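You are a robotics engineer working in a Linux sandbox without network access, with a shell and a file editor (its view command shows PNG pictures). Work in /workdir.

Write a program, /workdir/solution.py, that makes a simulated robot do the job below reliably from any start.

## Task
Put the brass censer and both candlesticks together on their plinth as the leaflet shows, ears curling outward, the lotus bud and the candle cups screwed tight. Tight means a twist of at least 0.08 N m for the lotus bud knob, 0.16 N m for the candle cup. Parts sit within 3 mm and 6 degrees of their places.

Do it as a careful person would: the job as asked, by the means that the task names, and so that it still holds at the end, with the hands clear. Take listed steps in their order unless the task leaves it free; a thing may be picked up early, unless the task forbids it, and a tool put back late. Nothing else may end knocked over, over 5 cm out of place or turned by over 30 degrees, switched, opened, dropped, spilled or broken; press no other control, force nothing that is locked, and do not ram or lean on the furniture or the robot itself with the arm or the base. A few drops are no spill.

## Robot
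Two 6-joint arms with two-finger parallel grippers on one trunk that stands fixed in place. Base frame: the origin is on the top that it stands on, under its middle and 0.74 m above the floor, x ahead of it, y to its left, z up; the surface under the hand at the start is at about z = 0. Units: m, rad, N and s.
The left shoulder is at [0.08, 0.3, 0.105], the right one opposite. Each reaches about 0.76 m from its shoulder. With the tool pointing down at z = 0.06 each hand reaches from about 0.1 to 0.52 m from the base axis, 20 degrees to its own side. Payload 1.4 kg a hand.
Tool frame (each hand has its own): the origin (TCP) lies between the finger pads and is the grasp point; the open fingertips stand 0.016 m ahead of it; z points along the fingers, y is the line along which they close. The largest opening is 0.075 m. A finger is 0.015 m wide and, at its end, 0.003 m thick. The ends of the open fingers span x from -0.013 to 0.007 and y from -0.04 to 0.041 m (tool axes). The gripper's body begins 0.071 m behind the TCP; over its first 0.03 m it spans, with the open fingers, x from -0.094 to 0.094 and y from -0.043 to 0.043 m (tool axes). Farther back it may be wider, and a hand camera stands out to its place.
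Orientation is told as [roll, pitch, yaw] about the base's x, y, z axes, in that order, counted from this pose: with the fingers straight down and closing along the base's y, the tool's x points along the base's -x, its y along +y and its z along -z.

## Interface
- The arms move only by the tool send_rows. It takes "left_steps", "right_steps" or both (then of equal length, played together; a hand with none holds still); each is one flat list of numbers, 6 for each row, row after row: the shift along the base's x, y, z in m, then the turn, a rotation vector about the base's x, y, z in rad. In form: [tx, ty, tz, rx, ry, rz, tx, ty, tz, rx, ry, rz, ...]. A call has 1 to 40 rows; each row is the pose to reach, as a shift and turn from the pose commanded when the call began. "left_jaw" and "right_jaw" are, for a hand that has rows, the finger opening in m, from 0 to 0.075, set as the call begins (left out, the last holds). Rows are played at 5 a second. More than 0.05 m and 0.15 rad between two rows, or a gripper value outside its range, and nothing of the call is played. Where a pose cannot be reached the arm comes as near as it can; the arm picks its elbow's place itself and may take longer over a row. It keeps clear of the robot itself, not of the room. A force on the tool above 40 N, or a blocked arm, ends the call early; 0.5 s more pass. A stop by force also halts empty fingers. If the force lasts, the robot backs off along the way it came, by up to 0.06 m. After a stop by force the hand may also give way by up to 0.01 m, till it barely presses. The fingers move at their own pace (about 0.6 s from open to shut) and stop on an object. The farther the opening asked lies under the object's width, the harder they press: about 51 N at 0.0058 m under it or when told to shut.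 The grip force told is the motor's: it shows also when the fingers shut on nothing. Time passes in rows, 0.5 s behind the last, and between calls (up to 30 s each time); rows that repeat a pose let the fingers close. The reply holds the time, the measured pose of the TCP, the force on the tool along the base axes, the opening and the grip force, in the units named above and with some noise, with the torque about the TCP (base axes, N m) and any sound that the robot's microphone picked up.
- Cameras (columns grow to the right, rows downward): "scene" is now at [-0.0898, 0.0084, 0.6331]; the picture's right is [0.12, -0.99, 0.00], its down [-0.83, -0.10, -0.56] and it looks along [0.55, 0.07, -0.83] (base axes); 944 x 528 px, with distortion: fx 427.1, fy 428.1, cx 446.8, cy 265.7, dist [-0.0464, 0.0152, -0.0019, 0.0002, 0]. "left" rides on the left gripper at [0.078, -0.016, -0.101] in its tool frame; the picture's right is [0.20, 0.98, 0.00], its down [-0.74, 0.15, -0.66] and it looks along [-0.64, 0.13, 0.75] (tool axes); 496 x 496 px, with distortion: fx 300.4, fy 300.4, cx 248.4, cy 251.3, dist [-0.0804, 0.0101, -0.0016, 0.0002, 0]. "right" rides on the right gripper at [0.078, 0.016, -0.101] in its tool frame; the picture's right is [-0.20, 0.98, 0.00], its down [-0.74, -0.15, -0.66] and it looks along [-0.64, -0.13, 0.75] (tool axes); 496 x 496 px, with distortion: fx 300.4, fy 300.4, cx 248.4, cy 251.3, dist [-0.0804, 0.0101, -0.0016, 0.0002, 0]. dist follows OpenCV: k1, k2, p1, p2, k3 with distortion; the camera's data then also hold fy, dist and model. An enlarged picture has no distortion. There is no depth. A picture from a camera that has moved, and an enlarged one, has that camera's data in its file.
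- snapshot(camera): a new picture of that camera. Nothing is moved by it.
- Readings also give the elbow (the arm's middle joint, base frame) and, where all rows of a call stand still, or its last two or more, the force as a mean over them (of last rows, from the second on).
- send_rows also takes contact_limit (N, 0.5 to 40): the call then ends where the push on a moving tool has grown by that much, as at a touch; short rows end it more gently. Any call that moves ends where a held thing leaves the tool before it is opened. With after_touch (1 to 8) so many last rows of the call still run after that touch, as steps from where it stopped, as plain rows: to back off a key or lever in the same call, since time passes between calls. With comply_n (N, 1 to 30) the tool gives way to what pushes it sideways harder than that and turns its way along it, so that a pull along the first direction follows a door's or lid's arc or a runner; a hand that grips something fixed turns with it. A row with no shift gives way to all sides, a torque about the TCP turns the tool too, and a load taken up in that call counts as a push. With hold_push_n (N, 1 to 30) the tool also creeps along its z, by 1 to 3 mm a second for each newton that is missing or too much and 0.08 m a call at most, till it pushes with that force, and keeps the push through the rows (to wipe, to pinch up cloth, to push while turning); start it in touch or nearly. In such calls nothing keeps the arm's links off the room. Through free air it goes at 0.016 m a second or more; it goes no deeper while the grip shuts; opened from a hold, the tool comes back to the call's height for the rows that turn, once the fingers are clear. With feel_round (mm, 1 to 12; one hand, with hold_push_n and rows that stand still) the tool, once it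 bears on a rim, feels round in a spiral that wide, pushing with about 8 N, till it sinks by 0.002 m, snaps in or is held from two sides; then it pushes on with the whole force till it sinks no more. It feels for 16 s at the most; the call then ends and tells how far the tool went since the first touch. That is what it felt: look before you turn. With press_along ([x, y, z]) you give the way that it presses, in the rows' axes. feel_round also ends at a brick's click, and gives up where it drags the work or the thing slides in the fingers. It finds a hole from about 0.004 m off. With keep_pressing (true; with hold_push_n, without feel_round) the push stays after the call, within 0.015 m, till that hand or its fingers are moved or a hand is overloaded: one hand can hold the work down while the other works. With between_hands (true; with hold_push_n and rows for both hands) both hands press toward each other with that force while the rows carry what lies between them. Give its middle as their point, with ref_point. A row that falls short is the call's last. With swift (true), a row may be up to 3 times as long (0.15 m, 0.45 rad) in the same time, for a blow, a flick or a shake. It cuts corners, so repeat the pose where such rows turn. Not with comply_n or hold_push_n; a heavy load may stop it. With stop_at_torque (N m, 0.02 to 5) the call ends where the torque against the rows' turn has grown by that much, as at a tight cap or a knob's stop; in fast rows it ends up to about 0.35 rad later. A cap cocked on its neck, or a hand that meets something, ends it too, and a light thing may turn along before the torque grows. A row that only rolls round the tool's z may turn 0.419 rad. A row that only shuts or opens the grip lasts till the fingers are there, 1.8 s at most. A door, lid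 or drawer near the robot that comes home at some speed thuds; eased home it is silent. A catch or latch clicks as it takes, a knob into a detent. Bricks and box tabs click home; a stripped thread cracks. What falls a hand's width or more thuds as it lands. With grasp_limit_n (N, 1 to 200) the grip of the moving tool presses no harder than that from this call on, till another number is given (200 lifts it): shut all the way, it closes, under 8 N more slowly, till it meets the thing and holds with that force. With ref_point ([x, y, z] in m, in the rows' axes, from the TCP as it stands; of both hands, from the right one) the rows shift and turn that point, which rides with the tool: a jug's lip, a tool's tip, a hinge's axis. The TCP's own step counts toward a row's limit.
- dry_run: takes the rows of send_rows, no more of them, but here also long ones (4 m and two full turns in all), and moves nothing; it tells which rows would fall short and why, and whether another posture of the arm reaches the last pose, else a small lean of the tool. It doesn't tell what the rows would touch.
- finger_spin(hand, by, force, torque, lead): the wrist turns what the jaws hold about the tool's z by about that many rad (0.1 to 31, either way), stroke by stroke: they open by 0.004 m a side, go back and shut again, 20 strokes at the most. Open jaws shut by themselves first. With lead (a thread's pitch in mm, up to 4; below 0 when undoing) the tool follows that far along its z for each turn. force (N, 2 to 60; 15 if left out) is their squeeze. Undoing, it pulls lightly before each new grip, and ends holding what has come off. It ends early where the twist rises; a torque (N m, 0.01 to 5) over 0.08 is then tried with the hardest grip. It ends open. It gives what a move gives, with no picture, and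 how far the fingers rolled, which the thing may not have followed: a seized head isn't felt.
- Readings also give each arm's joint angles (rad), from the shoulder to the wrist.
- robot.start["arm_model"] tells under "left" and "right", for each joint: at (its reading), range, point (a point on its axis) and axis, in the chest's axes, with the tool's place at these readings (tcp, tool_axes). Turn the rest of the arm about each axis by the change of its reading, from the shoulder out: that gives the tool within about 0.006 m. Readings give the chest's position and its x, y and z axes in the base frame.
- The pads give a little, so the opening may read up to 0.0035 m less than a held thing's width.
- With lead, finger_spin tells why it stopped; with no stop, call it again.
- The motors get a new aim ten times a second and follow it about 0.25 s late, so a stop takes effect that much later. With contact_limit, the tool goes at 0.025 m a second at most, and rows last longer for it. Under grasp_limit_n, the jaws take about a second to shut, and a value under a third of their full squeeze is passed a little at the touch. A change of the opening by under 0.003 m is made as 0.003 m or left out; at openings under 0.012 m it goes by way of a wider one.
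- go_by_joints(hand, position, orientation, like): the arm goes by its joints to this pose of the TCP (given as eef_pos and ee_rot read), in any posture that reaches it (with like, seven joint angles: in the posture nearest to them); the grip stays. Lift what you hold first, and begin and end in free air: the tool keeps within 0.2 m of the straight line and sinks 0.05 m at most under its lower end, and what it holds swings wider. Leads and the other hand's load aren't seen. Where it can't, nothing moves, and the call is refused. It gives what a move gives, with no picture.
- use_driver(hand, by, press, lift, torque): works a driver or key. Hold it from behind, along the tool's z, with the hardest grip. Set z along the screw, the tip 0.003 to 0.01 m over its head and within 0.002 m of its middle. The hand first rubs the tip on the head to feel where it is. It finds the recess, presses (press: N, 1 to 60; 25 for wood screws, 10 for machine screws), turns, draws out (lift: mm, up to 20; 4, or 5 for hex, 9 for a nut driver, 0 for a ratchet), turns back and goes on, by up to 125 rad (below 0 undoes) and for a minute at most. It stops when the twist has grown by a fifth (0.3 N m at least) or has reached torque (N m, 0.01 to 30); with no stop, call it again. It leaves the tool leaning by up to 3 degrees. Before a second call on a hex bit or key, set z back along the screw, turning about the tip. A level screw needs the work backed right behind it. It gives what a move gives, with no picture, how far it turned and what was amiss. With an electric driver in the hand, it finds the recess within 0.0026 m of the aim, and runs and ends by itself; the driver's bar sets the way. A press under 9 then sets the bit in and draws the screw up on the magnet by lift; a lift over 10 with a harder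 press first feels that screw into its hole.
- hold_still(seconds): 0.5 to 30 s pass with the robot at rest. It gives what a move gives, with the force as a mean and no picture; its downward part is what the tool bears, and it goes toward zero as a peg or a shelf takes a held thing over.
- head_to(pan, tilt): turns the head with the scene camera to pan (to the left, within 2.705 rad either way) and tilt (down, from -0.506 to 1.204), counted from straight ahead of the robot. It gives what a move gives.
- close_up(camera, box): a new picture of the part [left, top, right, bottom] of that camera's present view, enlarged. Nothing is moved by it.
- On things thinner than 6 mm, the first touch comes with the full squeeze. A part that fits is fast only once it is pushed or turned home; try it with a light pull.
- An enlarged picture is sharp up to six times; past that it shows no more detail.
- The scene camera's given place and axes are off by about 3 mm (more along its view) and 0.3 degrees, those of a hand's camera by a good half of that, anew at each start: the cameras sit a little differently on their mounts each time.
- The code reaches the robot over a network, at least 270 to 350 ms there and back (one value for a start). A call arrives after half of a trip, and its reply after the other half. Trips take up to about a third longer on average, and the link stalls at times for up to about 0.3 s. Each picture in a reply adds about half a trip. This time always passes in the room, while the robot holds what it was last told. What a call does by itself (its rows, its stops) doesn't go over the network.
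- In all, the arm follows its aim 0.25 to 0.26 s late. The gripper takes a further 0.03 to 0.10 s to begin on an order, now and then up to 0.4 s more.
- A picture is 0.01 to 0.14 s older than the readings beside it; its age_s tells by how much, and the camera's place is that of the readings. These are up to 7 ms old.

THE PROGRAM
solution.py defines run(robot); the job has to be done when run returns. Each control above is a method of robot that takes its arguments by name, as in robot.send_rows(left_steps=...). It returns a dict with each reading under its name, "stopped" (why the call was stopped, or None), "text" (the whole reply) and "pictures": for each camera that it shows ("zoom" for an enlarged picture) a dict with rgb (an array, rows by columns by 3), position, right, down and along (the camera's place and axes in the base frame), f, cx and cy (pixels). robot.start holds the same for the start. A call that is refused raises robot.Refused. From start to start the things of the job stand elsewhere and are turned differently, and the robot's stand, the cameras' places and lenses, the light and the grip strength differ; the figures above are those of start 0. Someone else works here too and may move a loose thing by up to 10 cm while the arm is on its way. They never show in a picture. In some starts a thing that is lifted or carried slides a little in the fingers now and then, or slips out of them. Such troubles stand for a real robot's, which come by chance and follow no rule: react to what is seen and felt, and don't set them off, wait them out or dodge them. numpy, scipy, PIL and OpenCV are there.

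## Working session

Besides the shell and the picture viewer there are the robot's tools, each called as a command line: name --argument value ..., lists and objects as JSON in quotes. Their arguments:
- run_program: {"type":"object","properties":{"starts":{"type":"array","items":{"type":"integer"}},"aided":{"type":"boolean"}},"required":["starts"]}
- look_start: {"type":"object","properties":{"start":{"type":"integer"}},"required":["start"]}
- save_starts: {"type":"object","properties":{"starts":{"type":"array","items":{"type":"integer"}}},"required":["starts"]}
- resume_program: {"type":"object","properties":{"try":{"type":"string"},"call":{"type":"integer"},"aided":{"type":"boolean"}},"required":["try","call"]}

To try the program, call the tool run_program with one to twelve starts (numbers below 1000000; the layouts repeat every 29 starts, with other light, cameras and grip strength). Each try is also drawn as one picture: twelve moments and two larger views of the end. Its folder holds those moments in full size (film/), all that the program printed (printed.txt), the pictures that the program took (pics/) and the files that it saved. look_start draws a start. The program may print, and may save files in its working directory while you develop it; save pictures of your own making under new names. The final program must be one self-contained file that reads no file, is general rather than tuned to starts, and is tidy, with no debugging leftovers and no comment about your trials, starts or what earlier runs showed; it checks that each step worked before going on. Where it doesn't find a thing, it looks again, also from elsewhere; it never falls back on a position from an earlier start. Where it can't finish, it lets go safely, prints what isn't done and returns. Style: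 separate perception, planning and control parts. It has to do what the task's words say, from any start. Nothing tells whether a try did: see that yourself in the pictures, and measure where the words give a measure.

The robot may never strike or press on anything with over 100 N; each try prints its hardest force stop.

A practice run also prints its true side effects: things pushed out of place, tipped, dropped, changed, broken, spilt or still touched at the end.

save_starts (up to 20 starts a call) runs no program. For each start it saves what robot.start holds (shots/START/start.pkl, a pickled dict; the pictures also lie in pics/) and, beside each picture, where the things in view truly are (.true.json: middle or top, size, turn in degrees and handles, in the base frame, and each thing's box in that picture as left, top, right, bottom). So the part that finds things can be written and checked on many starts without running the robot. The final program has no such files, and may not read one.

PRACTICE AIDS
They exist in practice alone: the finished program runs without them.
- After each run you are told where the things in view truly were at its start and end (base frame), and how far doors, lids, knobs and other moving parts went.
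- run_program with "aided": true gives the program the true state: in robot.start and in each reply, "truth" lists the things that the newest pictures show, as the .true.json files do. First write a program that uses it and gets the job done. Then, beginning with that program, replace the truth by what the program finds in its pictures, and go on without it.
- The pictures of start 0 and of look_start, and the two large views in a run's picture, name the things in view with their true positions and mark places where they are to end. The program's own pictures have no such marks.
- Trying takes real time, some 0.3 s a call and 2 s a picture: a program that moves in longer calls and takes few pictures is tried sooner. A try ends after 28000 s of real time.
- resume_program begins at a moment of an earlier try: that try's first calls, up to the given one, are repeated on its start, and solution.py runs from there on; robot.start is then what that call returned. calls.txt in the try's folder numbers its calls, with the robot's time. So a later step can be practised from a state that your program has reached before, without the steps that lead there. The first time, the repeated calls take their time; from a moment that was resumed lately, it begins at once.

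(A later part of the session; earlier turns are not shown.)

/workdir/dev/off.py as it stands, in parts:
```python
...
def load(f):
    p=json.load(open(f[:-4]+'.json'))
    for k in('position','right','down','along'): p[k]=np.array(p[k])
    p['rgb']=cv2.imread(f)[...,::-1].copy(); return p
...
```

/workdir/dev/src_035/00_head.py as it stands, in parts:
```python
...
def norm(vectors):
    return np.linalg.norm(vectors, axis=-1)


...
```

```bash
cd /workdir; rm -rf dev/src_035; cp -r src dev/src_035; for s in 134 135 143 116 120 123 131 139; do echo "== $s"; grep -E "CENTRE" runs/035_start$s/log.txt | cut -c1-110; done; echo; grep -E "TROUBLE|SET DOWN|HANDOVER|SLID|left the tool" runs/035_start116/log.txt runs/035_start120/log.txt -h | cut -c1-110
cat > /tmp/meas2.py <<'E'
import pickle,sys,glob,numpy as np
def recs(d):
    f=open(d+'/rec.pkl','rb')
    while True:
        try: yield pickle.load(f)
        except EOFError: return
for d in sorted(glob.glob(f'runs/{sys.argv[1]}_start*')):
    T=[r['reply']['truth'] for r in recs(d) if r['reply'].get('truth')][-1]
    p=[t for t in T if 'plinth' in t['name']][0]; a=np.radians(p['yaw']); u=np.array([np.cos(a),np.sin(a)]); W={}
    for t in T:
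        k=t['name'].split()[-1]
        if k in('plinth','block','leaflet') or 'centre' not in t: continue
        r=66.3 if k=='ear' else 0 if k in('stand','bowl','lid','knob') else 131.7
        e=min(np.linalg.norm((np.array(t['centre'][:2])-p['centre'][:2])*1000-g*r*u) for g in(-1,1)); W[k]=max(W.get(k,0),round(e,1))
    print(d[-3:],{k:float(v) for k,v in W.items() if k in('bowl','lid','ear','cup')},'worst',max(W.values()))
E
python3 /tmp/meas2.py 035
```

```text
== 134
[478 848s]   CENTRE 1.5 [0.4 1.7] [[-1.0, 0.0], [-1.0, 0.0], [0.0, 1.0]]
[486 859s]   CENTRE 2.5 [-0.3  1.5] [[-1.0, 0.0], [-1.0, 0.0], [-1.0, 1.0]]
[494 870s]   CENTRE 3.5 [-0.7  0.7] [[-1.0, 0.0], [-1.0, 0.0], [-1.0, 0.0]]
== 135
[454 812s]   CENTRE 1.5 [-2.1 -0.6] [[-1.0, -1.0], [-1.0, -1.0], [-2.0, -1.0]]
[462 824s]   CENTRE 2.5 [-0.9 -0.2] [[-1.0, -1.0], [-1.0, -1.0], [-1.0, -1.0]]
== 143
[486 906s]   CENTRE 1.5 [0.6 1.1] [[-1.0, 1.0], [-1.0, 1.0], [0.0, 1.0]]
[494 917s]   CENTRE 2.5 [-0.2  0.8] [[-1.0, 1.0], [-1.0, 1.0], [-1.0, 1.0]]
== 116
[519 934s]   CENTRE 1.5 [-2.1  2.1] [[0.0, 1.0], [0.0, 1.0], [-1.0, 1.0]]
[527 945s]   CENTRE 2.5 [-1.1  1.1] [[0.0, 1.0], [0.0, 1.0], [1.0, 1.0]]
[535 956s]   CENTRE 3.5 [-1.  1.] [[0.0, 1.0], [0.0, 1.0], [1.0, 1.0]]
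[543 968s]   CENTRE 4.5 [-1.1  0.8] [[0.0, 1.0], [0.0, 1.0], [1.0, 0.0]]
[551 979s]   CENTRE 5.5 [-0.4  0.6] [[0.0, 1.0], [1.0, 0.0], [1.0, 0.0]]
== 120
[604 1023s]   CENTRE 1.5 [0.9 1.3] [[0.0, 1.0], [0.0, 1.0], [1.0, 2.0]]
[612 1035s]   CENTRE 2.5 [0.5 0.8] [[0.0, 1.0], [0.0, 1.0], [0.0, 2.0]]
== 123
[482 900s]   CENTRE 1.5 [-1.5  1.3] [[-1.0, -1.0], [-1.0, 0.0], [-2.0, 0.0]]
[490 913s]   CENTRE 2.5 [-1.4  0.2] [[-1.0, -1.0], [-1.0, 0.0], [-2.0, -1.0]]
[498 925s]   CENTRE 3.5 [-0.1  0.7] [[-1.0, -1.0], [-1.0, 0.0], [0.0, 0.0]]
== 131
[504 959s]   CENTRE 1.5 [0.9 1.7] [[0.0, 1.0], [0.0, 1.0], [0.0, 2.0]]
[512 971s]   CENTRE 2.5 [0.3 1.3] [[0.0, 1.0], [0.0, 1.0], [0.0, 2.0]]
[520 983s]   CENTRE 3.5 [0.4 1.4] [[0.0, 1.0], [0.0, 1.0], [0.0, 2.0]]
[528 995s]   CENTRE 4.5 [ 0.8 -0.1] [[0.0, 1.0], [0.0, 1.0], [0.0, 0.0]]
== 139
[480 857s]   CENTRE 1.5 [-0.1 -2.7] [[-1.0, -1.0], [-1.0, -2.0], [0.0, -2.0]]
[488 870s]   CENTRE 2.5 [-0.8 -0.7] [[-1.0, -1.0], [-1.0, -1.0], [-1.0, 0.0]]

[180 284s] SLID [-0.0026 -0.0017] -0.0015 0.0069
[292 455s] TROUBLE the fingers have not shut on the censer lid
[293 456s] send_rows STOPPED stopped in row 2 (right hand): the held thing left the tool; the commanded pose i
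[302 473s] TROUBLE things have been moved
[738 1246s] TROUBLE the right arm was stopped: out of reach
[740 1248s] TROUBLE the right arm was stopped: out of reach
[792 1309s] TROUBLE the fluted stem does not sit right
[952 1550s] SLID [0.0022 0.0007] 0.0192 0.0
[953 1555s] TROUBLE the plain neck slid in the fingers
[1197 2039s] send_rows STOPPED stopped in row 6 (right hand): the held thing left the tool; the commanded pose
[1198 2040s] TROUBLE the candle cup slipped out of the fingers
[290 394s] TROUBLE the candlestick foot does not go into its seat
[411 575s] TROUBLE the left arm was stopped: out of reach
[708 1165s] TROUBLE the censer ear has shifted in the fingers
[708 1165s] HANDOVER 5.2 6 [0.315 0.099 0.259]
[725 1213s] HANDOVER 2.4 1 [0.361 0.041 0.259]
116 {'bowl': 1.4, 'ear': 1.4, 'lid': 2.0, 'cup': 0.6} worst 2.0
120 {'bowl': 1.4, 'ear': 1.8, 'lid': 2.0, 'cup': 0.7} worst 2.6
123 {'bowl': 1.0, 'ear': 2.1, 'lid': 0.0, 'cup': 1.2} worst 2.1
131 {'bowl': 1.4, 'ear': 1.5, 'lid': 1.0, 'cup': 0.7} worst 2.3
134 {'bowl': 1.4, 'ear': 1.9, 'lid': 2.0, 'cup': 1.3} worst 2.4
135 {'bowl': 1.4, 'ear': 2.1, 'lid': 1.4, 'cup': 0.3} worst 2.1
139 {'bowl': 1.0, 'ear': 0.9, 'lid': 0.0, 'cup': 2.0} worst 2.0
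143 {'bowl': 2.2, 'ear': 2.0, 'lid': 1.4, 'cup': 0.7} worst 2.2
```

```bash
cd /workdir && cat dev/final.sh && dev/final.sh; wc -l solution.py; md5sum solution.py; diff -rq src dev/src_035; ls
```

```text
#!/bin/bash
cd /workdir; cat src/[0-8]*.py | grep -v '#D$' > solution.py; python3 -m py_compile solution.py; python3 dev/unused.py solution.py; wc solution.py; md5sum solution.py; date
never read: [('__len__', 1217)]
undefined: set()
  3521  21543 182869 solution.py
d63c00a2061ed9d56c179aa5191c0ba4  solution.py
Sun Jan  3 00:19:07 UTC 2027
3521 solution.py
d63c00a2061ed9d56c179aa5191c0ba4  solution.py
__pycache__
cache
dev
log.txt
pics
runs
shots
solution.py
src
start0
views.pkl
```

```bash
cd /workdir && cp solution.py dev/final_036.py && grep -nE "open\(|pickle|imwrite|truth|np\.save|np\.load|import " solution.py; grep -niE "\b(start [0-9]|trial|run [0-9]|earlier run|debug|todo)\b" solution.py; grep -n "print(" solution.py; awk 'length>120' solution.py | wc -l; cat /tmp/meas.py; cat /tmp/ends.py
```

```text
7:import collections
8:import contextlib
9:import copy
10:import functools
11:import itertools
13:import cv2
14:import numpy as np
15:import scipy.sparse as sparse
16:from scipy.linalg import block_diag
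17:from scipy.ndimage import distance_transform_edt, gaussian_filter1d, maximum_filter1d
18:from scipy.sparse.csgraph import dijkstra
19:from scipy.spatial import ConvexHull
20:from scipy.spatial.transform import Rotation
3434:                print(f"Setback: {trouble}.")
3516:        print("The censer and both candlesticks are assembled on the plinth.")
3519:        print(f"Stopped: {trouble}. Not done: {', '.join(job.undone())}.")
0
import numpy as np
# plinth x,y,yaw ; stand ; bowl ; ear ; ear ; lid ; bud ; feet ; necks ; cup (mm, deg) from the run's reply
R={132:((288,46,79),(288,46,78),(289,46,79),(276,-19,-101),(301,112,79),(289,47),(289,47),(313,176),(262,-85),(312,176),(262,-85),(313,176)),
133:((322,-56,-82),(321,-57,-83),(322,-56,-82),(312,9,98),(332,-122,-82),(321,-57),(321,-57),(304,74),(340,-188),(305,74),(339,-187),(304,74)),
134:((297,165,-91),(296,166,-91),(296,166,-92),(298,233,88),(293,100,-92),(296,167),(296,167),(297,297),(294,34),(298,297),(295,34),(297,297)),
135:((287,-131,-90),(286,-131,-91),(285,-132,90),(285,-65,90),(285,-198,-90),(284,-132),(284,-132),(288,2),(285,-263),(288,1),(285,-262),(288,2)),
137:((280,49,-89),(279,48,-89),(279,48,91),(281,-18,-89),(278,115,91),(280,49),(280,49),(279,182),(281,-84),(279,182),(282,-83),(279,182)),
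139:((290,-18,-87),(289,-19,-88),(290,-19,-88),(292,-86,-88),(287,47,92),(290,-18),(290,-18),(284,115),(296,-149),(284,115),(296,-149),(284,115)),
140:((305,283,-86),(305,283,-87),(305,283,-86),(301,349,94),(310,217,-86),(305,283),(305,283),(295,415),(314,150),(295,415),(314,151),(295,415)),
142:((287,274,-89),(287,275,-90),(287,275,91),(285,341,91),(288,208,-89),(287,274),(287,274),(284,406),(290,143),(284,407),(290,144),(284,406)),
143:((280,140,-90),(279,141,90),(279,142,-90),(279,75,-90),(279,208,90),(279,142),(279,142),(278,272),(280,9),(278,273),(281,9),(280,9)),
147:((321,360,7),(320,361,-174),(320,360,7),(386,369,7),(254,352,-173),(320,361),(320,361),(451,376),(190,345),(451,375),(190,345),(451,376))}
N='stand bowl ear ear lid bud foot foot neck neck cup'.split(); rad=[0,0,66.3,66.3,0,0]+[131.7]*5
for s,r in R.items():
    p=np.array(r[0][:2]); a=np.radians(r[0][2]); u=np.array([np.cos(a),np.sin(a)]); out=[]
    for n,q,d in zip(N,r[1:],rad):
        out.append((min(np.linalg.norm(np.array(q[:2])-p-g*d*u) for g in(-1,1)),n))
    ang=max(abs((q[2]-r[0][2]+90)%180-90) for q in r[1:5])
    outward=all((np.array(q[:2])-p)@[np.cos(np.radians(q[2])),np.sin(np.radians(q[2]))]>60 for q in r[3:5])
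    print(s,'worst mm',round(max(out)[0],1),max(out)[1],'worst deg',ang,'ears outward',outward)
import cv2,glob,json,numpy as np
P={132:(288,46),133:(322,-56),134:(297,165),135:(287,-131),137:(280,49),139:(290,-18),140:(305,283),142:(287,274),143:(280,140),147:(321,360)}
T=[]
for s,p in P.items():
    f=sorted(glob.glob(f'runs/034_start{s}/film/11_*.png'))[0]; im=cv2.imread(f)
    b,g,r=[im[...,i].astype(float) for i in range(3)]
    m=((np.minimum(g,1.1*r)-b)/(g+b+16)>0.45)&(r>70)
    sc=cv2.blur(m.astype(np.float32),(150,100)); y,x=np.unravel_index(sc.argmax(),sc.shape)
    x0=int(np.clip(x-135,0,im.shape[1]-270)); y0=int(np.clip(y-105,0,im.shape[0]-210))
    t=cv2.resize(im[y0:y0+210,x0:x0+270],(486,378),interpolation=cv2.INTER_CUBIC); cv2.putText(t,str(s),(5,25),0,0.8,(255,255,255),2); T.append(t)
T+=[np.zeros_like(T[0])]*2
cv2.imwrite('/tmp/ends_034.png',np.vstack([np.hstack(T[i:i+4]) for i in(0,4,8)]))
```

run_program --starts '[150,151,153,156,159,161,164,167,170,173]'

```text
start 150: the program ran to its end; ended at 2266 s after 1235 calls; force stops 0; side effects: none; picture: runs/036_start150/film.png
truly, at the start (base frame, m): altar plinth middle [0.275, -0.112, 0.013], turned -86.0 degrees; censer stand middle [0.415, -0.209, 0.028], turned 32.0 degrees; censer bowl middle [0.33, 0.378, 0.038], turned -65.0 degrees; censer ear middle [0.258, -0.369, 0.048], turned -74.0 degrees; censer ear middle [0.301, -0.356, 0.048], turned -74.0 degrees; censer lid middle [0.331, -0.689, 0.022], turned -137.0 degrees; candlestick foot middle [0.328, 0.132, 0.074], turned -121.0 degrees; fluted stem middle [0.052, 0.152, 0.025], turned 11.0 degrees; drip pan middle [0.499, 0.165, 0.008], turned -24.0 degrees; plain neck middle [0.372, -0.057, 0.019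], turned 167.0 degrees; candlestick foot middle [0.123, -0.418, 0.074], turned 31.0 degrees; drip pan middle [0.545, -0.437, 0.008], turned -37.0 degrees; plain neck middle [0.157, -0.22, 0.019], turned -12.0 degrees; candle cup middle [0.451, 0.299, 0.017], turned 113.0 degrees; candle cup middle [0.407, -0.479, 0.017], turned -103.0 degrees; ear block middle [0.277, -0.353, 0.013], turned -74.0 degrees
truly, at the end (base frame, m): altar plinth middle [0.275, -0.112, 0.013], turned -86.0 degrees; censer stand middle [0.274, -0.113, 0.048], turned 93.0 degrees; censer bowl middle [0.273, -0.113, 0.103], turned -86.0 degrees; censer ear middle [0.269, -0.047, 0.139], turned 94.0 degrees; censer ear middle [0.278, -0.18, 0.139], turned -86.0 degrees; censer lid middle [0.274, -0.113, 0.155], turned 106.0 degrees; candlestick foot middle [0.267, 0.02, 0.094], turned 125.0 degrees; fluted stem middle [0.285, -0.243, 0.081], turned 146.0 degrees; drip pan middle [0.267, 0.02, 0.114], turned -169.0 degrees; plain neck middle [0.285, -0.244, 0.141], turned -33.0 degrees; candlestick foot middle [0.285, -0.244, 0.094], turned 12.0 degrees; fluted stem middle [0.267, 0.02, 0.081], turned -141.0 degrees; drip pan middle [0.285, -0.244, 0.114], turned -87.0 degrees; plain neck middle [0.267, 0.02, 0.141], turned -52.0 degrees; lotus bud knob middle [0.274, -0.113, 0.188], turned 30.0 degrees; candle cup middle [0.267, 0.02, 0.177], turned 18.0 degrees
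Setback: the fluted stem slipped out of the fingers.
The censer and both candlesticks are assembled on the plinth.

start 151: the program ran to its end; ended at 2139 s after 1220 calls; force stops 0; side effects: none; picture: runs/036_start151/film.png
truly, at the start (base frame, m): altar plinth middle [0.292, 0.078, 0.013], turned -89.0 degrees; censer stand middle [0.115, 0.017, 0.028], turned 80.0 degrees; censer bowl middle [0.322, 0.322, 0.038], turned -180.0 degrees; censer ear middle [0.142, -0.184, 0.048], turned -116.0 degrees; censer ear middle [0.183, -0.203, 0.048], turned -116.0 degrees; censer lid middle [0.279, -0.194, 0.022], turned -102.0 degrees; candlestick foot middle [0.408, 0.055, 0.074], turned 46.0 degrees; drip pan middle [0.519, 0.442, 0.008], turned -132.0 degrees; plain neck middle [0.429, 0.493, 0.019], turned -109.0 degrees; candlestick foot middle [0.449, -0.059, 0.074], turned -91.0 degrees; fluted stem middle [0.275, -0.398, 0.025], turned 102.0 degrees; drip pan middle [0.388, -0.24, 0.008], turned 120.0 degrees; plain neck middle [0.39, -0.152, 0.019], turned -29.0 degrees; lotus bud knob middle [0.54, -0.226, 0.013], turned -42.0 degrees; candle cup middle [0.321, 0.555, 0.017], turned -12.0 degrees; candle cup middle [0.339, -0.395, 0.017], turned -25.0 degrees
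truly, at the end (base frame, m): altar plinth middle [0.292, 0.078, 0.013], turned -89.0 degrees; censer stand middle [0.292, 0.079, 0.048], turned 91.0 degrees; censer bowl middle [0.292, 0.08, 0.103], turned 91.0 degrees; censer ear middle [0.293, 0.013, 0.139], turned -89.0 degrees; censer ear middle [0.291, 0.146, 0.139], turned 91.0 degrees; censer lid middle [0.293, 0.079, 0.155], turned -176.0 degrees; candlestick foot middle [0.288, 0.21, 0.094], turned -132.0 degrees; fluted stem middle [0.288, 0.21, 0.081], turned -13.0 degrees; drip pan middle [0.289, 0.21, 0.114], turned -8.0 degrees; plain neck middle [0.289, 0.21, 0.141], turned -3.0 degrees; candlestick foot middle [0.295, -0.053, 0.094], turned -84.0 degrees; fluted stem middle [0.295, -0.053, 0.081], turned 50.0 degrees; drip pan middle [0.295, -0.053, 0.114], turned -8.0 degrees; plain neck middle [0.295, -0.053, 0.141], turned -157.0 degrees; lotus bud knob middle [0.293, 0.079, 0.188], turned 125.0 degrees; candle cup middle [0.288, 0.21, 0.177], turned 113.0 degrees
Setback: the lotus bud slipped out of the fingers.
The censer and both candlesticks are assembled on the plinth.

start 153: the program ran to its end; ended at 2121 s after 1149 calls; force stops 0; side effects: none; picture: runs/036_start153/film.png
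truly, at the start (base frame, m): altar plinth middle [0.221, -0.093, 0.013], turned -91.0 degrees; censer stand middle [0.338, -0.157, 0.028], turned -88.0 degrees; censer bowl middle [0.164, 0.176, 0.038], turned 28.0 degrees; censer ear middle [0.251, -0.388, 0.048], turned -103.0 degrees; censer ear middle [0.295, -0.399, 0.048], turned -103.0 degrees; censer lid middle [0.292, -0.484, 0.022], turned -28.0 degrees; candlestick foot middle [0.454, -0.085, 0.074], turned -123.0 degrees; fluted stem middle [0.27, 0.364, 0.025], turned 57.0 degrees; drip pan middle [0.502, 0.233, 0.008], turned 94.0 degrees; plain neck middle [0.537, 0.152, 0.019], turned -112.0 degrees; candlestick foot middle [0.356, -0.282, 0.074], turned -170.0 degrees; fluted stem middle [0.406, -0.622, 0.025], turned 138.0 degrees; drip pan middle [0.457, -0.28, 0.008], turned -85.0 degrees; plain neck middle [0.132, -0.481, 0.019], turned 170.0 degrees; lotus bud knob middle [0.47, -0.199, 0.012], turned -110.0 degrees; candle cup middle [0.365, 0.16, 0.017], turned -93.0 degrees
truly, at the end (base frame, m): altar plinth middle [0.22, -0.093, 0.013], turned -91.0 degrees; censer stand middle [0.219, -0.094, 0.048], turned -91.0 degrees; censer bowl middle [0.22, -0.094, 0.103], turned 89.0 degrees; censer ear middle [0.221, -0.027, 0.139], turned 89.0 degrees; censer ear middle [0.219, -0.16, 0.139], turned -91.0 degrees; censer lid middle [0.221, -0.093, 0.155], turned -120.0 degrees; candlestick foot middle [0.223, 0.037, 0.094], turned -21.0 degrees; fluted stem middle [0.223, 0.037, 0.081], turned -155.0 degrees; drip pan middle [0.223, 0.038, 0.114], turned -28.0 degrees; plain neck middle [0.224, 0.038, 0.141], turned 154.0 degrees; candlestick foot middle [0.217, -0.226, 0.094], turned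 90.0 degrees; fluted stem middle [0.218, -0.226, 0.081], turned 71.0 degrees; drip pan middle [0.217, -0.226, 0.114], turned -139.0 degrees; plain neck middle [0.217, -0.226, 0.141], turned 176.0 degrees; lotus bud knob middle [0.221, -0.093, 0.188], turned 126.0 degrees; candle cup middle [0.223, 0.037, 0.177], turned 176.0 degrees
Setback: the censer lid slipped out of the fingers.
The censer and both candlesticks are assembled on the plinth.

start 156: the program ran to its end; ended at 2126 s after 1178 calls; force stops 0; side effects: none; picture: runs/036_start156/film.png
truly, at the start (base frame, m): altar plinth middle [0.251, -0.205, 0.013], turned -95.0 degrees; censer stand middle [0.413, -0.254, 0.028], turned -64.0 degrees; censer bowl middle [0.26, 0.062, 0.038], turned 19.0 degrees; censer ear middle [0.113, -0.456, 0.048], turned -104.0 degrees; censer ear middle [0.156, -0.467, 0.048], turned -104.0 degrees; censer lid middle [0.107, -0.17, 0.022], turned -166.0 degrees; candlestick foot middle [0.393, -0.134, 0.074], turned -107.0 degrees; fluted stem middle [0.259, 0.304, 0.025], turned 153.0 degrees; drip pan middle [0.405, 0.048, 0.008], turned 15.0 degrees; plain neck middle [0.188, 0.246, 0.019], turned 19.0 degrees; candlestick foot middle [0.416, -0.357, 0.074], turned 171.0 degrees; fluted stem middle [0.193, -0.591, 0.025], turned -115.0 degrees; drip pan middle [0.349, -0.584, 0.008], turned 167.0 degrees; plain neck middle [0.008, -0.519, 0.019], turned -132.0 degrees; candle cup middle [0.356, 0.316, 0.017], turned -25.0 degrees; candle cup middle [0.291, -0.43, 0.017], turned 170.0 degrees
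truly, at the end (base frame, m): altar plinth middle [0.251, -0.205, 0.013], turned -95.0 degrees; censer stand middle [0.25, -0.205, 0.048], turned -95.0 degrees; censer bowl middle [0.25, -0.205, 0.103], turned -95.0 degrees; censer ear middle [0.254, -0.139, 0.139], turned 85.0 degrees; censer ear middle [0.245, -0.271, 0.139], turned -95.0 degrees; censer lid middle [0.25, -0.204, 0.155], turned 124.0 degrees; candlestick foot middle [0.262, -0.074, 0.094], turned 88.0 degrees; fluted stem middle [0.261, -0.074, 0.081], turned -132.0 degrees; drip pan middle [0.262, -0.074, 0.114], turned 149.0 degrees; plain neck middle [0.262, -0.074, 0.141], turned 168.0 degrees; candlestick foot middle [0.239, -0.337, 0.094], turned 10.0 degrees; fluted stem middle [0.239, -0.337, 0.081], turned 133.0 degrees; drip pan middle [0.239, -0.337, 0.114], turned 67.0 degrees; plain neck middle [0.239, -0.337, 0.141], turned -143.0 degrees; lotus bud knob middle [0.25, -0.204, 0.188], turned -14.0 degrees; candle cup middle [0.262, -0.074, 0.177], turned 96.0 degrees
The censer and both candlesticks are assembled on the plinth.

start 159: the program ran to its end; ended at 3242 s after 1702 calls; force stops 0; side effects: none; picture: runs/036_start159/film.png
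truly, at the start (base frame, m): altar plinth middle [0.148, 0.143, 0.013], turned 7.0 degrees; censer stand middle [0.322, -0.013, 0.028], turned -5.0 degrees; censer bowl middle [0.177, 0.429, 0.038], turned -132.0 degrees; censer ear middle [0.13, -0.183, 0.048], turned -70.0 degrees; censer ear middle [0.172, -0.168, 0.048], turned -70.0 degrees; censer lid middle [0.051, -0.157, 0.022], turned -175.0 degrees; candlestick foot middle [0.507, 0.389, 0.074], turned 43.0 degrees; fluted stem middle [0.484, 0.513, 0.025], turned 100.0 degrees; drip pan middle [0.353, 0.396, 0.008], turned 85.0 degrees; plain neck middle [0.399, 0.482, 0.019], turned 76.0 degrees; candlestick foot middle [0.173, -0.045, 0.074], turned 54.0 degrees; fluted stem middle [0.244, -0.268, 0.025], turned -1.0 degrees; drip pan middle [0.337, -0.137, 0.008], turned -116.0 degrees; plain neck middle [0.357, -0.361, 0.019], turned 164.0 degrees; lotus bud knob middle [0.388, -0.237, 0.013], turned 55.0 degrees; candle cup middle [0.41, -0.006, 0.017], turned -126.0 degrees
truly, at the end (base frame, m): altar plinth middle [0.148, 0.144, 0.013], turned 7.0 degrees; censer stand middle [0.147, 0.144, 0.048], turned 7.0 degrees; censer bowl middle [0.148, 0.144, 0.103], turned -174.0 degrees; censer ear middle [0.214, 0.152, 0.139], turned 6.0 degrees; censer ear middle [0.082, 0.137, 0.139], turned -174.0 degrees; censer lid middle [0.149, 0.144, 0.155], turned 64.0 degrees; candlestick foot middle [0.278, 0.16, 0.094], turned -13.0 degrees; fluted stem middle [0.016, 0.129, 0.081], turned -68.0 degrees; drip pan middle [0.278, 0.16, 0.114], turned -107.0 degrees; plain neck middle [0.017, 0.129, 0.141], turned -111.0 degrees; candlestick foot middle [0.016, 0.129, 0.094], turned 145.0 degrees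; fluted stem middle [0.278, 0.16, 0.081], turned -162.0 degrees; drip pan middle [0.017, 0.129, 0.114], turned 163.0 degrees; plain neck middle [0.278, 0.16, 0.141], turned 62.0 degrees; lotus bud knob middle [0.149, 0.144, 0.188], turned -92.0 degrees; candle cup middle [0.278, 0.16, 0.177], turned 12.0 degrees
Setback: the left hand does not get at the censer lid this way.
Setback: the left hand does not get at the censer lid this way.
Setback: the left hand does not get at the censer lid this way.
Setback: the left hand does not get at the censer lid this way.
Setback: the left hand does not get at the censer lid this way.
Setback: the left hand does not get at the censer lid this way.
Setback: the left arm was stopped: out of reach.
Setback: the left hand does not get at the censer lid this way.
Setback: the left hand does not get at the censer lid this way.
Setback: the left hand does not get at the censer lid this way.
Setback: the left hand does not get at the censer lid this way.
Setback: the left hand does not get at the censer lid this way.
Setback: the left hand does not get at the censer lid this way.
Setback: the left hand does not get at the censer lid this way.
Setback: the left hand does not get at the censer lid this way.
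Setback: the left hand does not get at the censer lid this way.
Setback: the left hand does not get at the censer lid this way.
Setback: the left hand does not get at the censer lid this way.
Setback: the left hand does not get at the censer lid this way.
Setback: the left hand does not get at the censer lid this way.
Setback: the left hand does not get at the censer lid this way.
Setback: the left hand does not get at the censer lid this way.
Setback: the left hand does not get at the censer lid this way.
Setback: the left arm was stopped: out of reach.
The censer and both candlesticks are assembled on the plinth.

start 161: the program ran to its end; ended at 2459 s after 1459 calls; force stops 0; side effects: none; picture: runs/036_start161/film.png
truly, at the start (base frame, m): altar plinth middle [0.288, 0.046, 0.013], turned 79.0 degrees; censer stand middle [0.181, 0.323, 0.028], turned 130.0 degrees; censer bowl middle [0.152, 0.536, 0.038], turned 163.0 degrees; censer ear middle [0.106, -0.058, 0.048], turned -90.0 degrees; censer ear middle [0.151, -0.058, 0.048], turned -90.0 degrees; censer lid middle [0.281, -0.443, 0.022], turned 41.0 degrees; candlestick foot middle [0.434, 0.239, 0.074], turned -76.0 degrees; drip pan middle [0.346, 0.372, 0.008], turned 142.0 degrees; plain neck middle [0.161, 0.43, 0.019], turned 69.0 degrees; candlestick foot middle [0.462, 0.009, 0.074], turned -82.0 degrees; fluted stem middle [0.094, -0.152, 0.025], turned -152.0 degrees; drip pan middle [0.456, -0.211, 0.008], turned 54.0 degrees; plain neck middle [0.498, -0.411, 0.019], turned -4.0 degrees; lotus bud knob middle [0.242, -0.198, 0.013], turned -141.0 degrees; candle cup middle [0.456, 0.355, 0.017], turned -121.0 degrees; candle cup middle [0.122, -0.407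, 0.017], turned -161.0 degrees
truly, at the end (base frame, m): altar plinth middle [0.288, 0.046, 0.013], turned 79.0 degrees; censer stand middle [0.288, 0.046, 0.048], turned 78.0 degrees; censer bowl middle [0.288, 0.046, 0.103], turned 79.0 degrees; censer ear middle [0.275, -0.019, 0.139], turned -101.0 degrees; censer ear middle [0.301, 0.111, 0.139], turned 79.0 degrees; censer lid middle [0.288, 0.045, 0.155], turned 20.0 degrees; candlestick foot middle [0.312, 0.176, 0.094], turned -87.0 degrees; fluted stem middle [0.312, 0.176, 0.081], turned 122.0 degrees; drip pan middle [0.312, 0.176, 0.114], turned -48.0 degrees; plain neck middle [0.264, -0.083, 0.141], turned 114.0 degrees; candlestick foot middle [0.264, -0.084, 0.094], turned -67.0 degrees; fluted stem middle [0.264, -0.084, 0.081], turned 162.0 degrees; drip pan middle [0.264, -0.083, 0.114], turned -52.0 degrees; plain neck middle [0.312, 0.176, 0.141], turned 153.0 degrees; lotus bud knob middle [0.288, 0.045, 0.188], turned 115.0 degrees; candle cup middle [0.312, 0.176, 0.177], turned 68.0 degrees
Setback: the plain neck slipped out of the fingers.
Setback: the plain neck does not go into its seat.
Setback: the plain neck does not go into its seat.
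Setback: the candle cup slipped out of the fingers.
The censer and both candlesticks are assembled on the plinth.

start 164: the program ran to its end; ended at 2129 s after 1138 calls; force stops 0; side effects: none; picture: runs/036_start164/film.png
truly, at the start (base frame, m): altar plinth middle [0.287, -0.131, 0.013], turned -90.0 degrees; censer stand middle [0.103, -0.168, 0.028], turned -37.0 degrees; censer bowl middle [0.217, 0.195, 0.038], turned -156.0 degrees; censer ear middle [0.26, -0.397, 0.048], turned -79.0 degrees; censer ear middle [0.304, -0.389, 0.048], turned -79.0 degrees; censer lid middle [0.342, -0.505, 0.022], turned 92.0 degrees; candlestick foot middle [0.556, 0.125, 0.074], turned 20.0 degrees; fluted stem middle [0.215, 0.317, 0.025], turned -97.0 degrees; drip pan middle [0.435, -0.035, 0.008], turned -74.0 degrees; plain neck middle [0.596, 0.24, 0.019], turned 18.0 degrees; candlestick foot middle [0.388, -0.221, 0.074], turned 88.0 degrees; drip pan middle [0.4, -0.405, 0.008], turned -98.0 degrees; plain neck middle [0.314, -0.59, 0.019], turned 62.0 degrees; lotus bud knob middle [0.153, -0.566, 0.012], turned -158.0 degrees; candle cup middle [0.346, 0.182, 0.017], turned -91.0 degrees; candle cup middle [0.482, -0.435, 0.017], turned 13.0 degrees
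truly, at the end (base frame, m): altar plinth middle [0.286, -0.131, 0.013], turned -90.0 degrees; censer stand middle [0.286, -0.131, 0.048], turned -91.0 degrees; censer bowl middle [0.285, -0.13, 0.103], turned 90.0 degrees; censer ear middle [0.285, -0.064, 0.139], turned 90.0 degrees; censer ear middle [0.285, -0.197, 0.139], turned -90.0 degrees; censer lid middle [0.285, -0.131, 0.155], turned -94.0 degrees; candlestick foot middle [0.286, 0.0, 0.094], turned 127.0 degrees; fluted stem middle [0.284, -0.262, 0.081], turned 154.0 degrees; drip pan middle [0.286, 0.001, 0.114], turned -146.0 degrees; plain neck middle [0.286, 0.001, 0.141], turned -131.0 degrees; candlestick foot middle [0.285, -0.263, 0.094], turned -4.0 degrees; fluted stem middle [0.286, 0.001, 0.081], turned -27.0 degrees; drip pan middle [0.284, -0.262, 0.114], turned 173.0 degrees; plain neck middle [0.285, -0.262, 0.141], turned 41.0 degrees; lotus bud knob middle [0.285, -0.131, 0.188], turned 14.0 degrees; candle cup middle [0.286, 0.0, 0.177], turned -178.0 degrees
Setback: the censer lid is not where it was.
Setback: the drip pan slipped out of the fingers.
Setback: the candle cup slipped out of the fingers.
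The censer and both candlesticks are assembled on the plinth.

start 167: the program ran to its end; ended at 2122 s after 1117 calls; force stops 0; side effects: none; picture: runs/036_start167/film.png
truly, at the start (base frame, m): altar plinth middle [0.291, 0.071, 0.013], turned -88.0 degrees; censer stand middle [0.461, 0.12, 0.028], turned 125.0 degrees; censer bowl middle [0.334, 0.348, 0.038], turned -90.0 degrees; censer ear middle [0.145, -0.193, 0.048], turned -97.0 degrees; censer ear middle [0.189, -0.198, 0.048], turned -97.0 degrees; censer lid middle [0.385, -0.375, 0.022], turned 60.0 degrees; candlestick foot middle [0.131, 0.015, 0.074], turned -81.0 degrees; drip pan middle [0.181, 0.489, 0.008], turned -5.0 degrees; plain neck middle [0.466, 0.46, 0.019], turned 18.0 degrees; candlestick foot middle [0.441, -0.078, 0.074], turned -139.0 degrees; fluted stem middle [0.191, -0.261, 0.025], turned -55.0 degrees; drip pan middle [0.379, -0.19, 0.008], turned -102.0 degrees; plain neck middle [0.293, -0.261, 0.019], turned 82.0 degrees; lotus bud knob middle [0.209, -0.337, 0.013], turned 26.0 degrees; candle cup middle [0.565, 0.38, 0.017], turned -83.0 degrees; ear block middle [0.168, -0.185, 0.013], turned -97.0 degrees
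truly, at the end (base frame, m): altar plinth middle [0.291, 0.071, 0.013], turned -88.0 degrees; censer stand middle [0.29, 0.072, 0.048], turned 92.0 degrees; censer bowl middle [0.29, 0.072, 0.103], turned -88.0 degrees; censer ear middle [0.288, 0.139, 0.139], turned 92.0 degrees; censer ear middle [0.292, 0.006, 0.139], turned -88.0 degrees; censer lid middle [0.29, 0.072, 0.155], turned -19.0 degrees; candlestick foot middle [0.286, 0.203, 0.094], turned -11.0 degrees; fluted stem middle [0.286, 0.203, 0.081], turned 11.0 degrees; drip pan middle [0.287, 0.203, 0.114], turned 93.0 degrees; plain neck middle [0.287, 0.203, 0.141], turned -171.0 degrees; candlestick foot middle [0.295, -0.061, 0.094], turned -118.0 degrees; fluted stem middle [0.295, -0.061, 0.081], turned -108.0 degrees; drip pan middle [0.295, -0.061, 0.114], turned 145.0 degrees; plain neck middle [0.295, -0.061, 0.141], turned 15.0 degrees; lotus bud knob middle [0.29, 0.072, 0.188], turned 142.0 degrees; candle cup middle [0.286, 0.203, 0.177], turned 137.0 degrees
The censer and both candlesticks are assembled on the plinth.

start 170: the program ran to its end; ended at 2204 s after 1204 calls; force stops 0; side effects: none; picture: runs/036_start170/film.png
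truly, at the start (base frame, m): altar plinth middle [0.251, -0.209, 0.013], turned -93.0 degrees; censer stand middle [0.4, -0.167, 0.028], turned -46.0 degrees; censer bowl middle [0.348, 0.059, 0.038], turned -87.0 degrees; censer ear middle [0.201, -0.476, 0.048], turned -58.0 degrees; censer ear middle [0.239, -0.452, 0.048], turned -58.0 degrees; censer lid middle [0.21, -0.712, 0.022], turned -88.0 degrees; candlestick foot middle [0.348, 0.201, 0.074], turned -100.0 degrees; fluted stem middle [0.125, 0.049, 0.025], turned 161.0 degrees; drip pan middle [0.472, 0.079, 0.008], turned 171.0 degrees; plain neck middle [0.352, 0.313, 0.019], turned 129.0 degrees; candlestick foot middle [0.444, -0.34, 0.074], turned -93.0 degrees; fluted stem middle [0.431, -0.514, 0.025], turned -71.0 degrees; drip pan middle [0.478, -0.637, 0.008], turned -43.0 degrees; plain neck middle [0.55, -0.488, 0.019], turned 69.0 degrees; lotus bud knob middle [0.058, -0.466, 0.013], turned -141.0 degrees; candle cup middle [0.441, -0.071, 0.017], turned -80.0 degrees
truly, at the end (base frame, m): altar plinth middle [0.251, -0.208, 0.013], turned -93.0 degrees; censer stand middle [0.251, -0.208, 0.048], turned -93.0 degrees; censer bowl middle [0.251, -0.207, 0.103], turned -92.0 degrees; censer ear middle [0.253, -0.141, 0.139], turned 88.0 degrees; censer ear middle [0.248, -0.274, 0.139], turned -92.0 degrees; censer lid middle [0.25, -0.207, 0.155], turned 119.0 degrees; candlestick foot middle [0.257, -0.076, 0.094], turned 63.0 degrees; fluted stem middle [0.257, -0.075, 0.081], turned -18.0 degrees; drip pan middle [0.257, -0.075, 0.114], turned -24.0 degrees; plain neck middle [0.257, -0.075, 0.141], turned -99.0 degrees; candlestick foot middle [0.246, -0.34, 0.094], turned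 89.0 degrees; fluted stem middle [0.246, -0.34, 0.081], turned 50.0 degrees; drip pan middle [0.246, -0.34, 0.114], turned 92.0 degrees; plain neck middle [0.246, -0.341, 0.141], turned 147.0 degrees; lotus bud knob middle [0.25, -0.207, 0.188], turned 10.0 degrees; candle cup middle [0.257, -0.076, 0.177], turned 132.0 degrees
The censer and both candlesticks are assembled on the plinth.

start 173: the program ran to its end; ended at 2308 s after 1249 calls; force stops 0; side effects: none; picture: runs/036_start173/film.png
truly, at the start (base frame, m): altar plinth middle [0.29, 0.07, 0.013], turned -90.0 degrees; censer stand middle [0.448, 0.151, 0.028], turned 128.0 degrees; censer bowl middle [0.228, 0.397, 0.038], turned -76.0 degrees; censer ear middle [0.114, -0.166, 0.048], turned -75.0 degrees; censer ear middle [0.157, -0.155, 0.048], turned -75.0 degrees; censer lid middle [0.255, -0.415, 0.022], turned 8.0 degrees; candlestick foot middle [0.156, 0.136, 0.074], turned 125.0 degrees; fluted stem middle [0.235, 0.581, 0.025], turned 170.0 degrees; drip pan middle [0.42, 0.284, 0.008], turned 79.0 degrees; plain neck middle [0.169, 0.243, 0.019], turned -6.0 degrees; candlestick foot middle [0.537, -0.319, 0.074], turned -2.0 degrees; fluted stem middle [0.394, -0.307, 0.025], turned -119.0 degrees; drip pan middle [0.38, -0.199, 0.008], turned -131.0 degrees; plain neck middle [0.558, -0.141, 0.019], turned 90.0 degrees; lotus bud knob middle [0.324, -0.306, 0.013], turned -104.0 degrees; candle cup middle [0.4, 0.518, 0.017], turned 156.0 degrees
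truly, at the end (base frame, m): altar plinth middle [0.29, 0.07, 0.013], turned -90.0 degrees; censer stand middle [0.291, 0.071, 0.048], turned 89.0 degrees; censer bowl middle [0.291, 0.071, 0.103], turned -90.0 degrees; censer ear middle [0.291, 0.137, 0.139], turned 90.0 degrees; censer ear middle [0.291, 0.005, 0.139], turned -90.0 degrees; censer lid middle [0.291, 0.07, 0.155], turned -4.0 degrees; candlestick foot middle [0.291, 0.203, 0.094], turned -151.0 degrees; fluted stem middle [0.291, 0.203, 0.081], turned -33.0 degrees; drip pan middle [0.291, 0.203, 0.114], turned -62.0 degrees; plain neck middle [0.291, -0.063, 0.141], turned 145.0 degrees; candlestick foot middle [0.291, -0.062, 0.094], turned -103.0 degrees; fluted stem middle [0.291, -0.062, 0.081], turned 138.0 degrees; drip pan middle [0.291, -0.063, 0.114], turned 127.0 degrees; plain neck middle [0.291, 0.203, 0.141], turned 23.0 degrees; lotus bud knob middle [0.291, 0.07, 0.188], turned 121.0 degrees; candle cup middle [0.291, 0.203, 0.177], turned 19.0 degrees
Setback: the plain neck does not go into its seat.
The censer and both candlesticks are assembled on the plinth.
```

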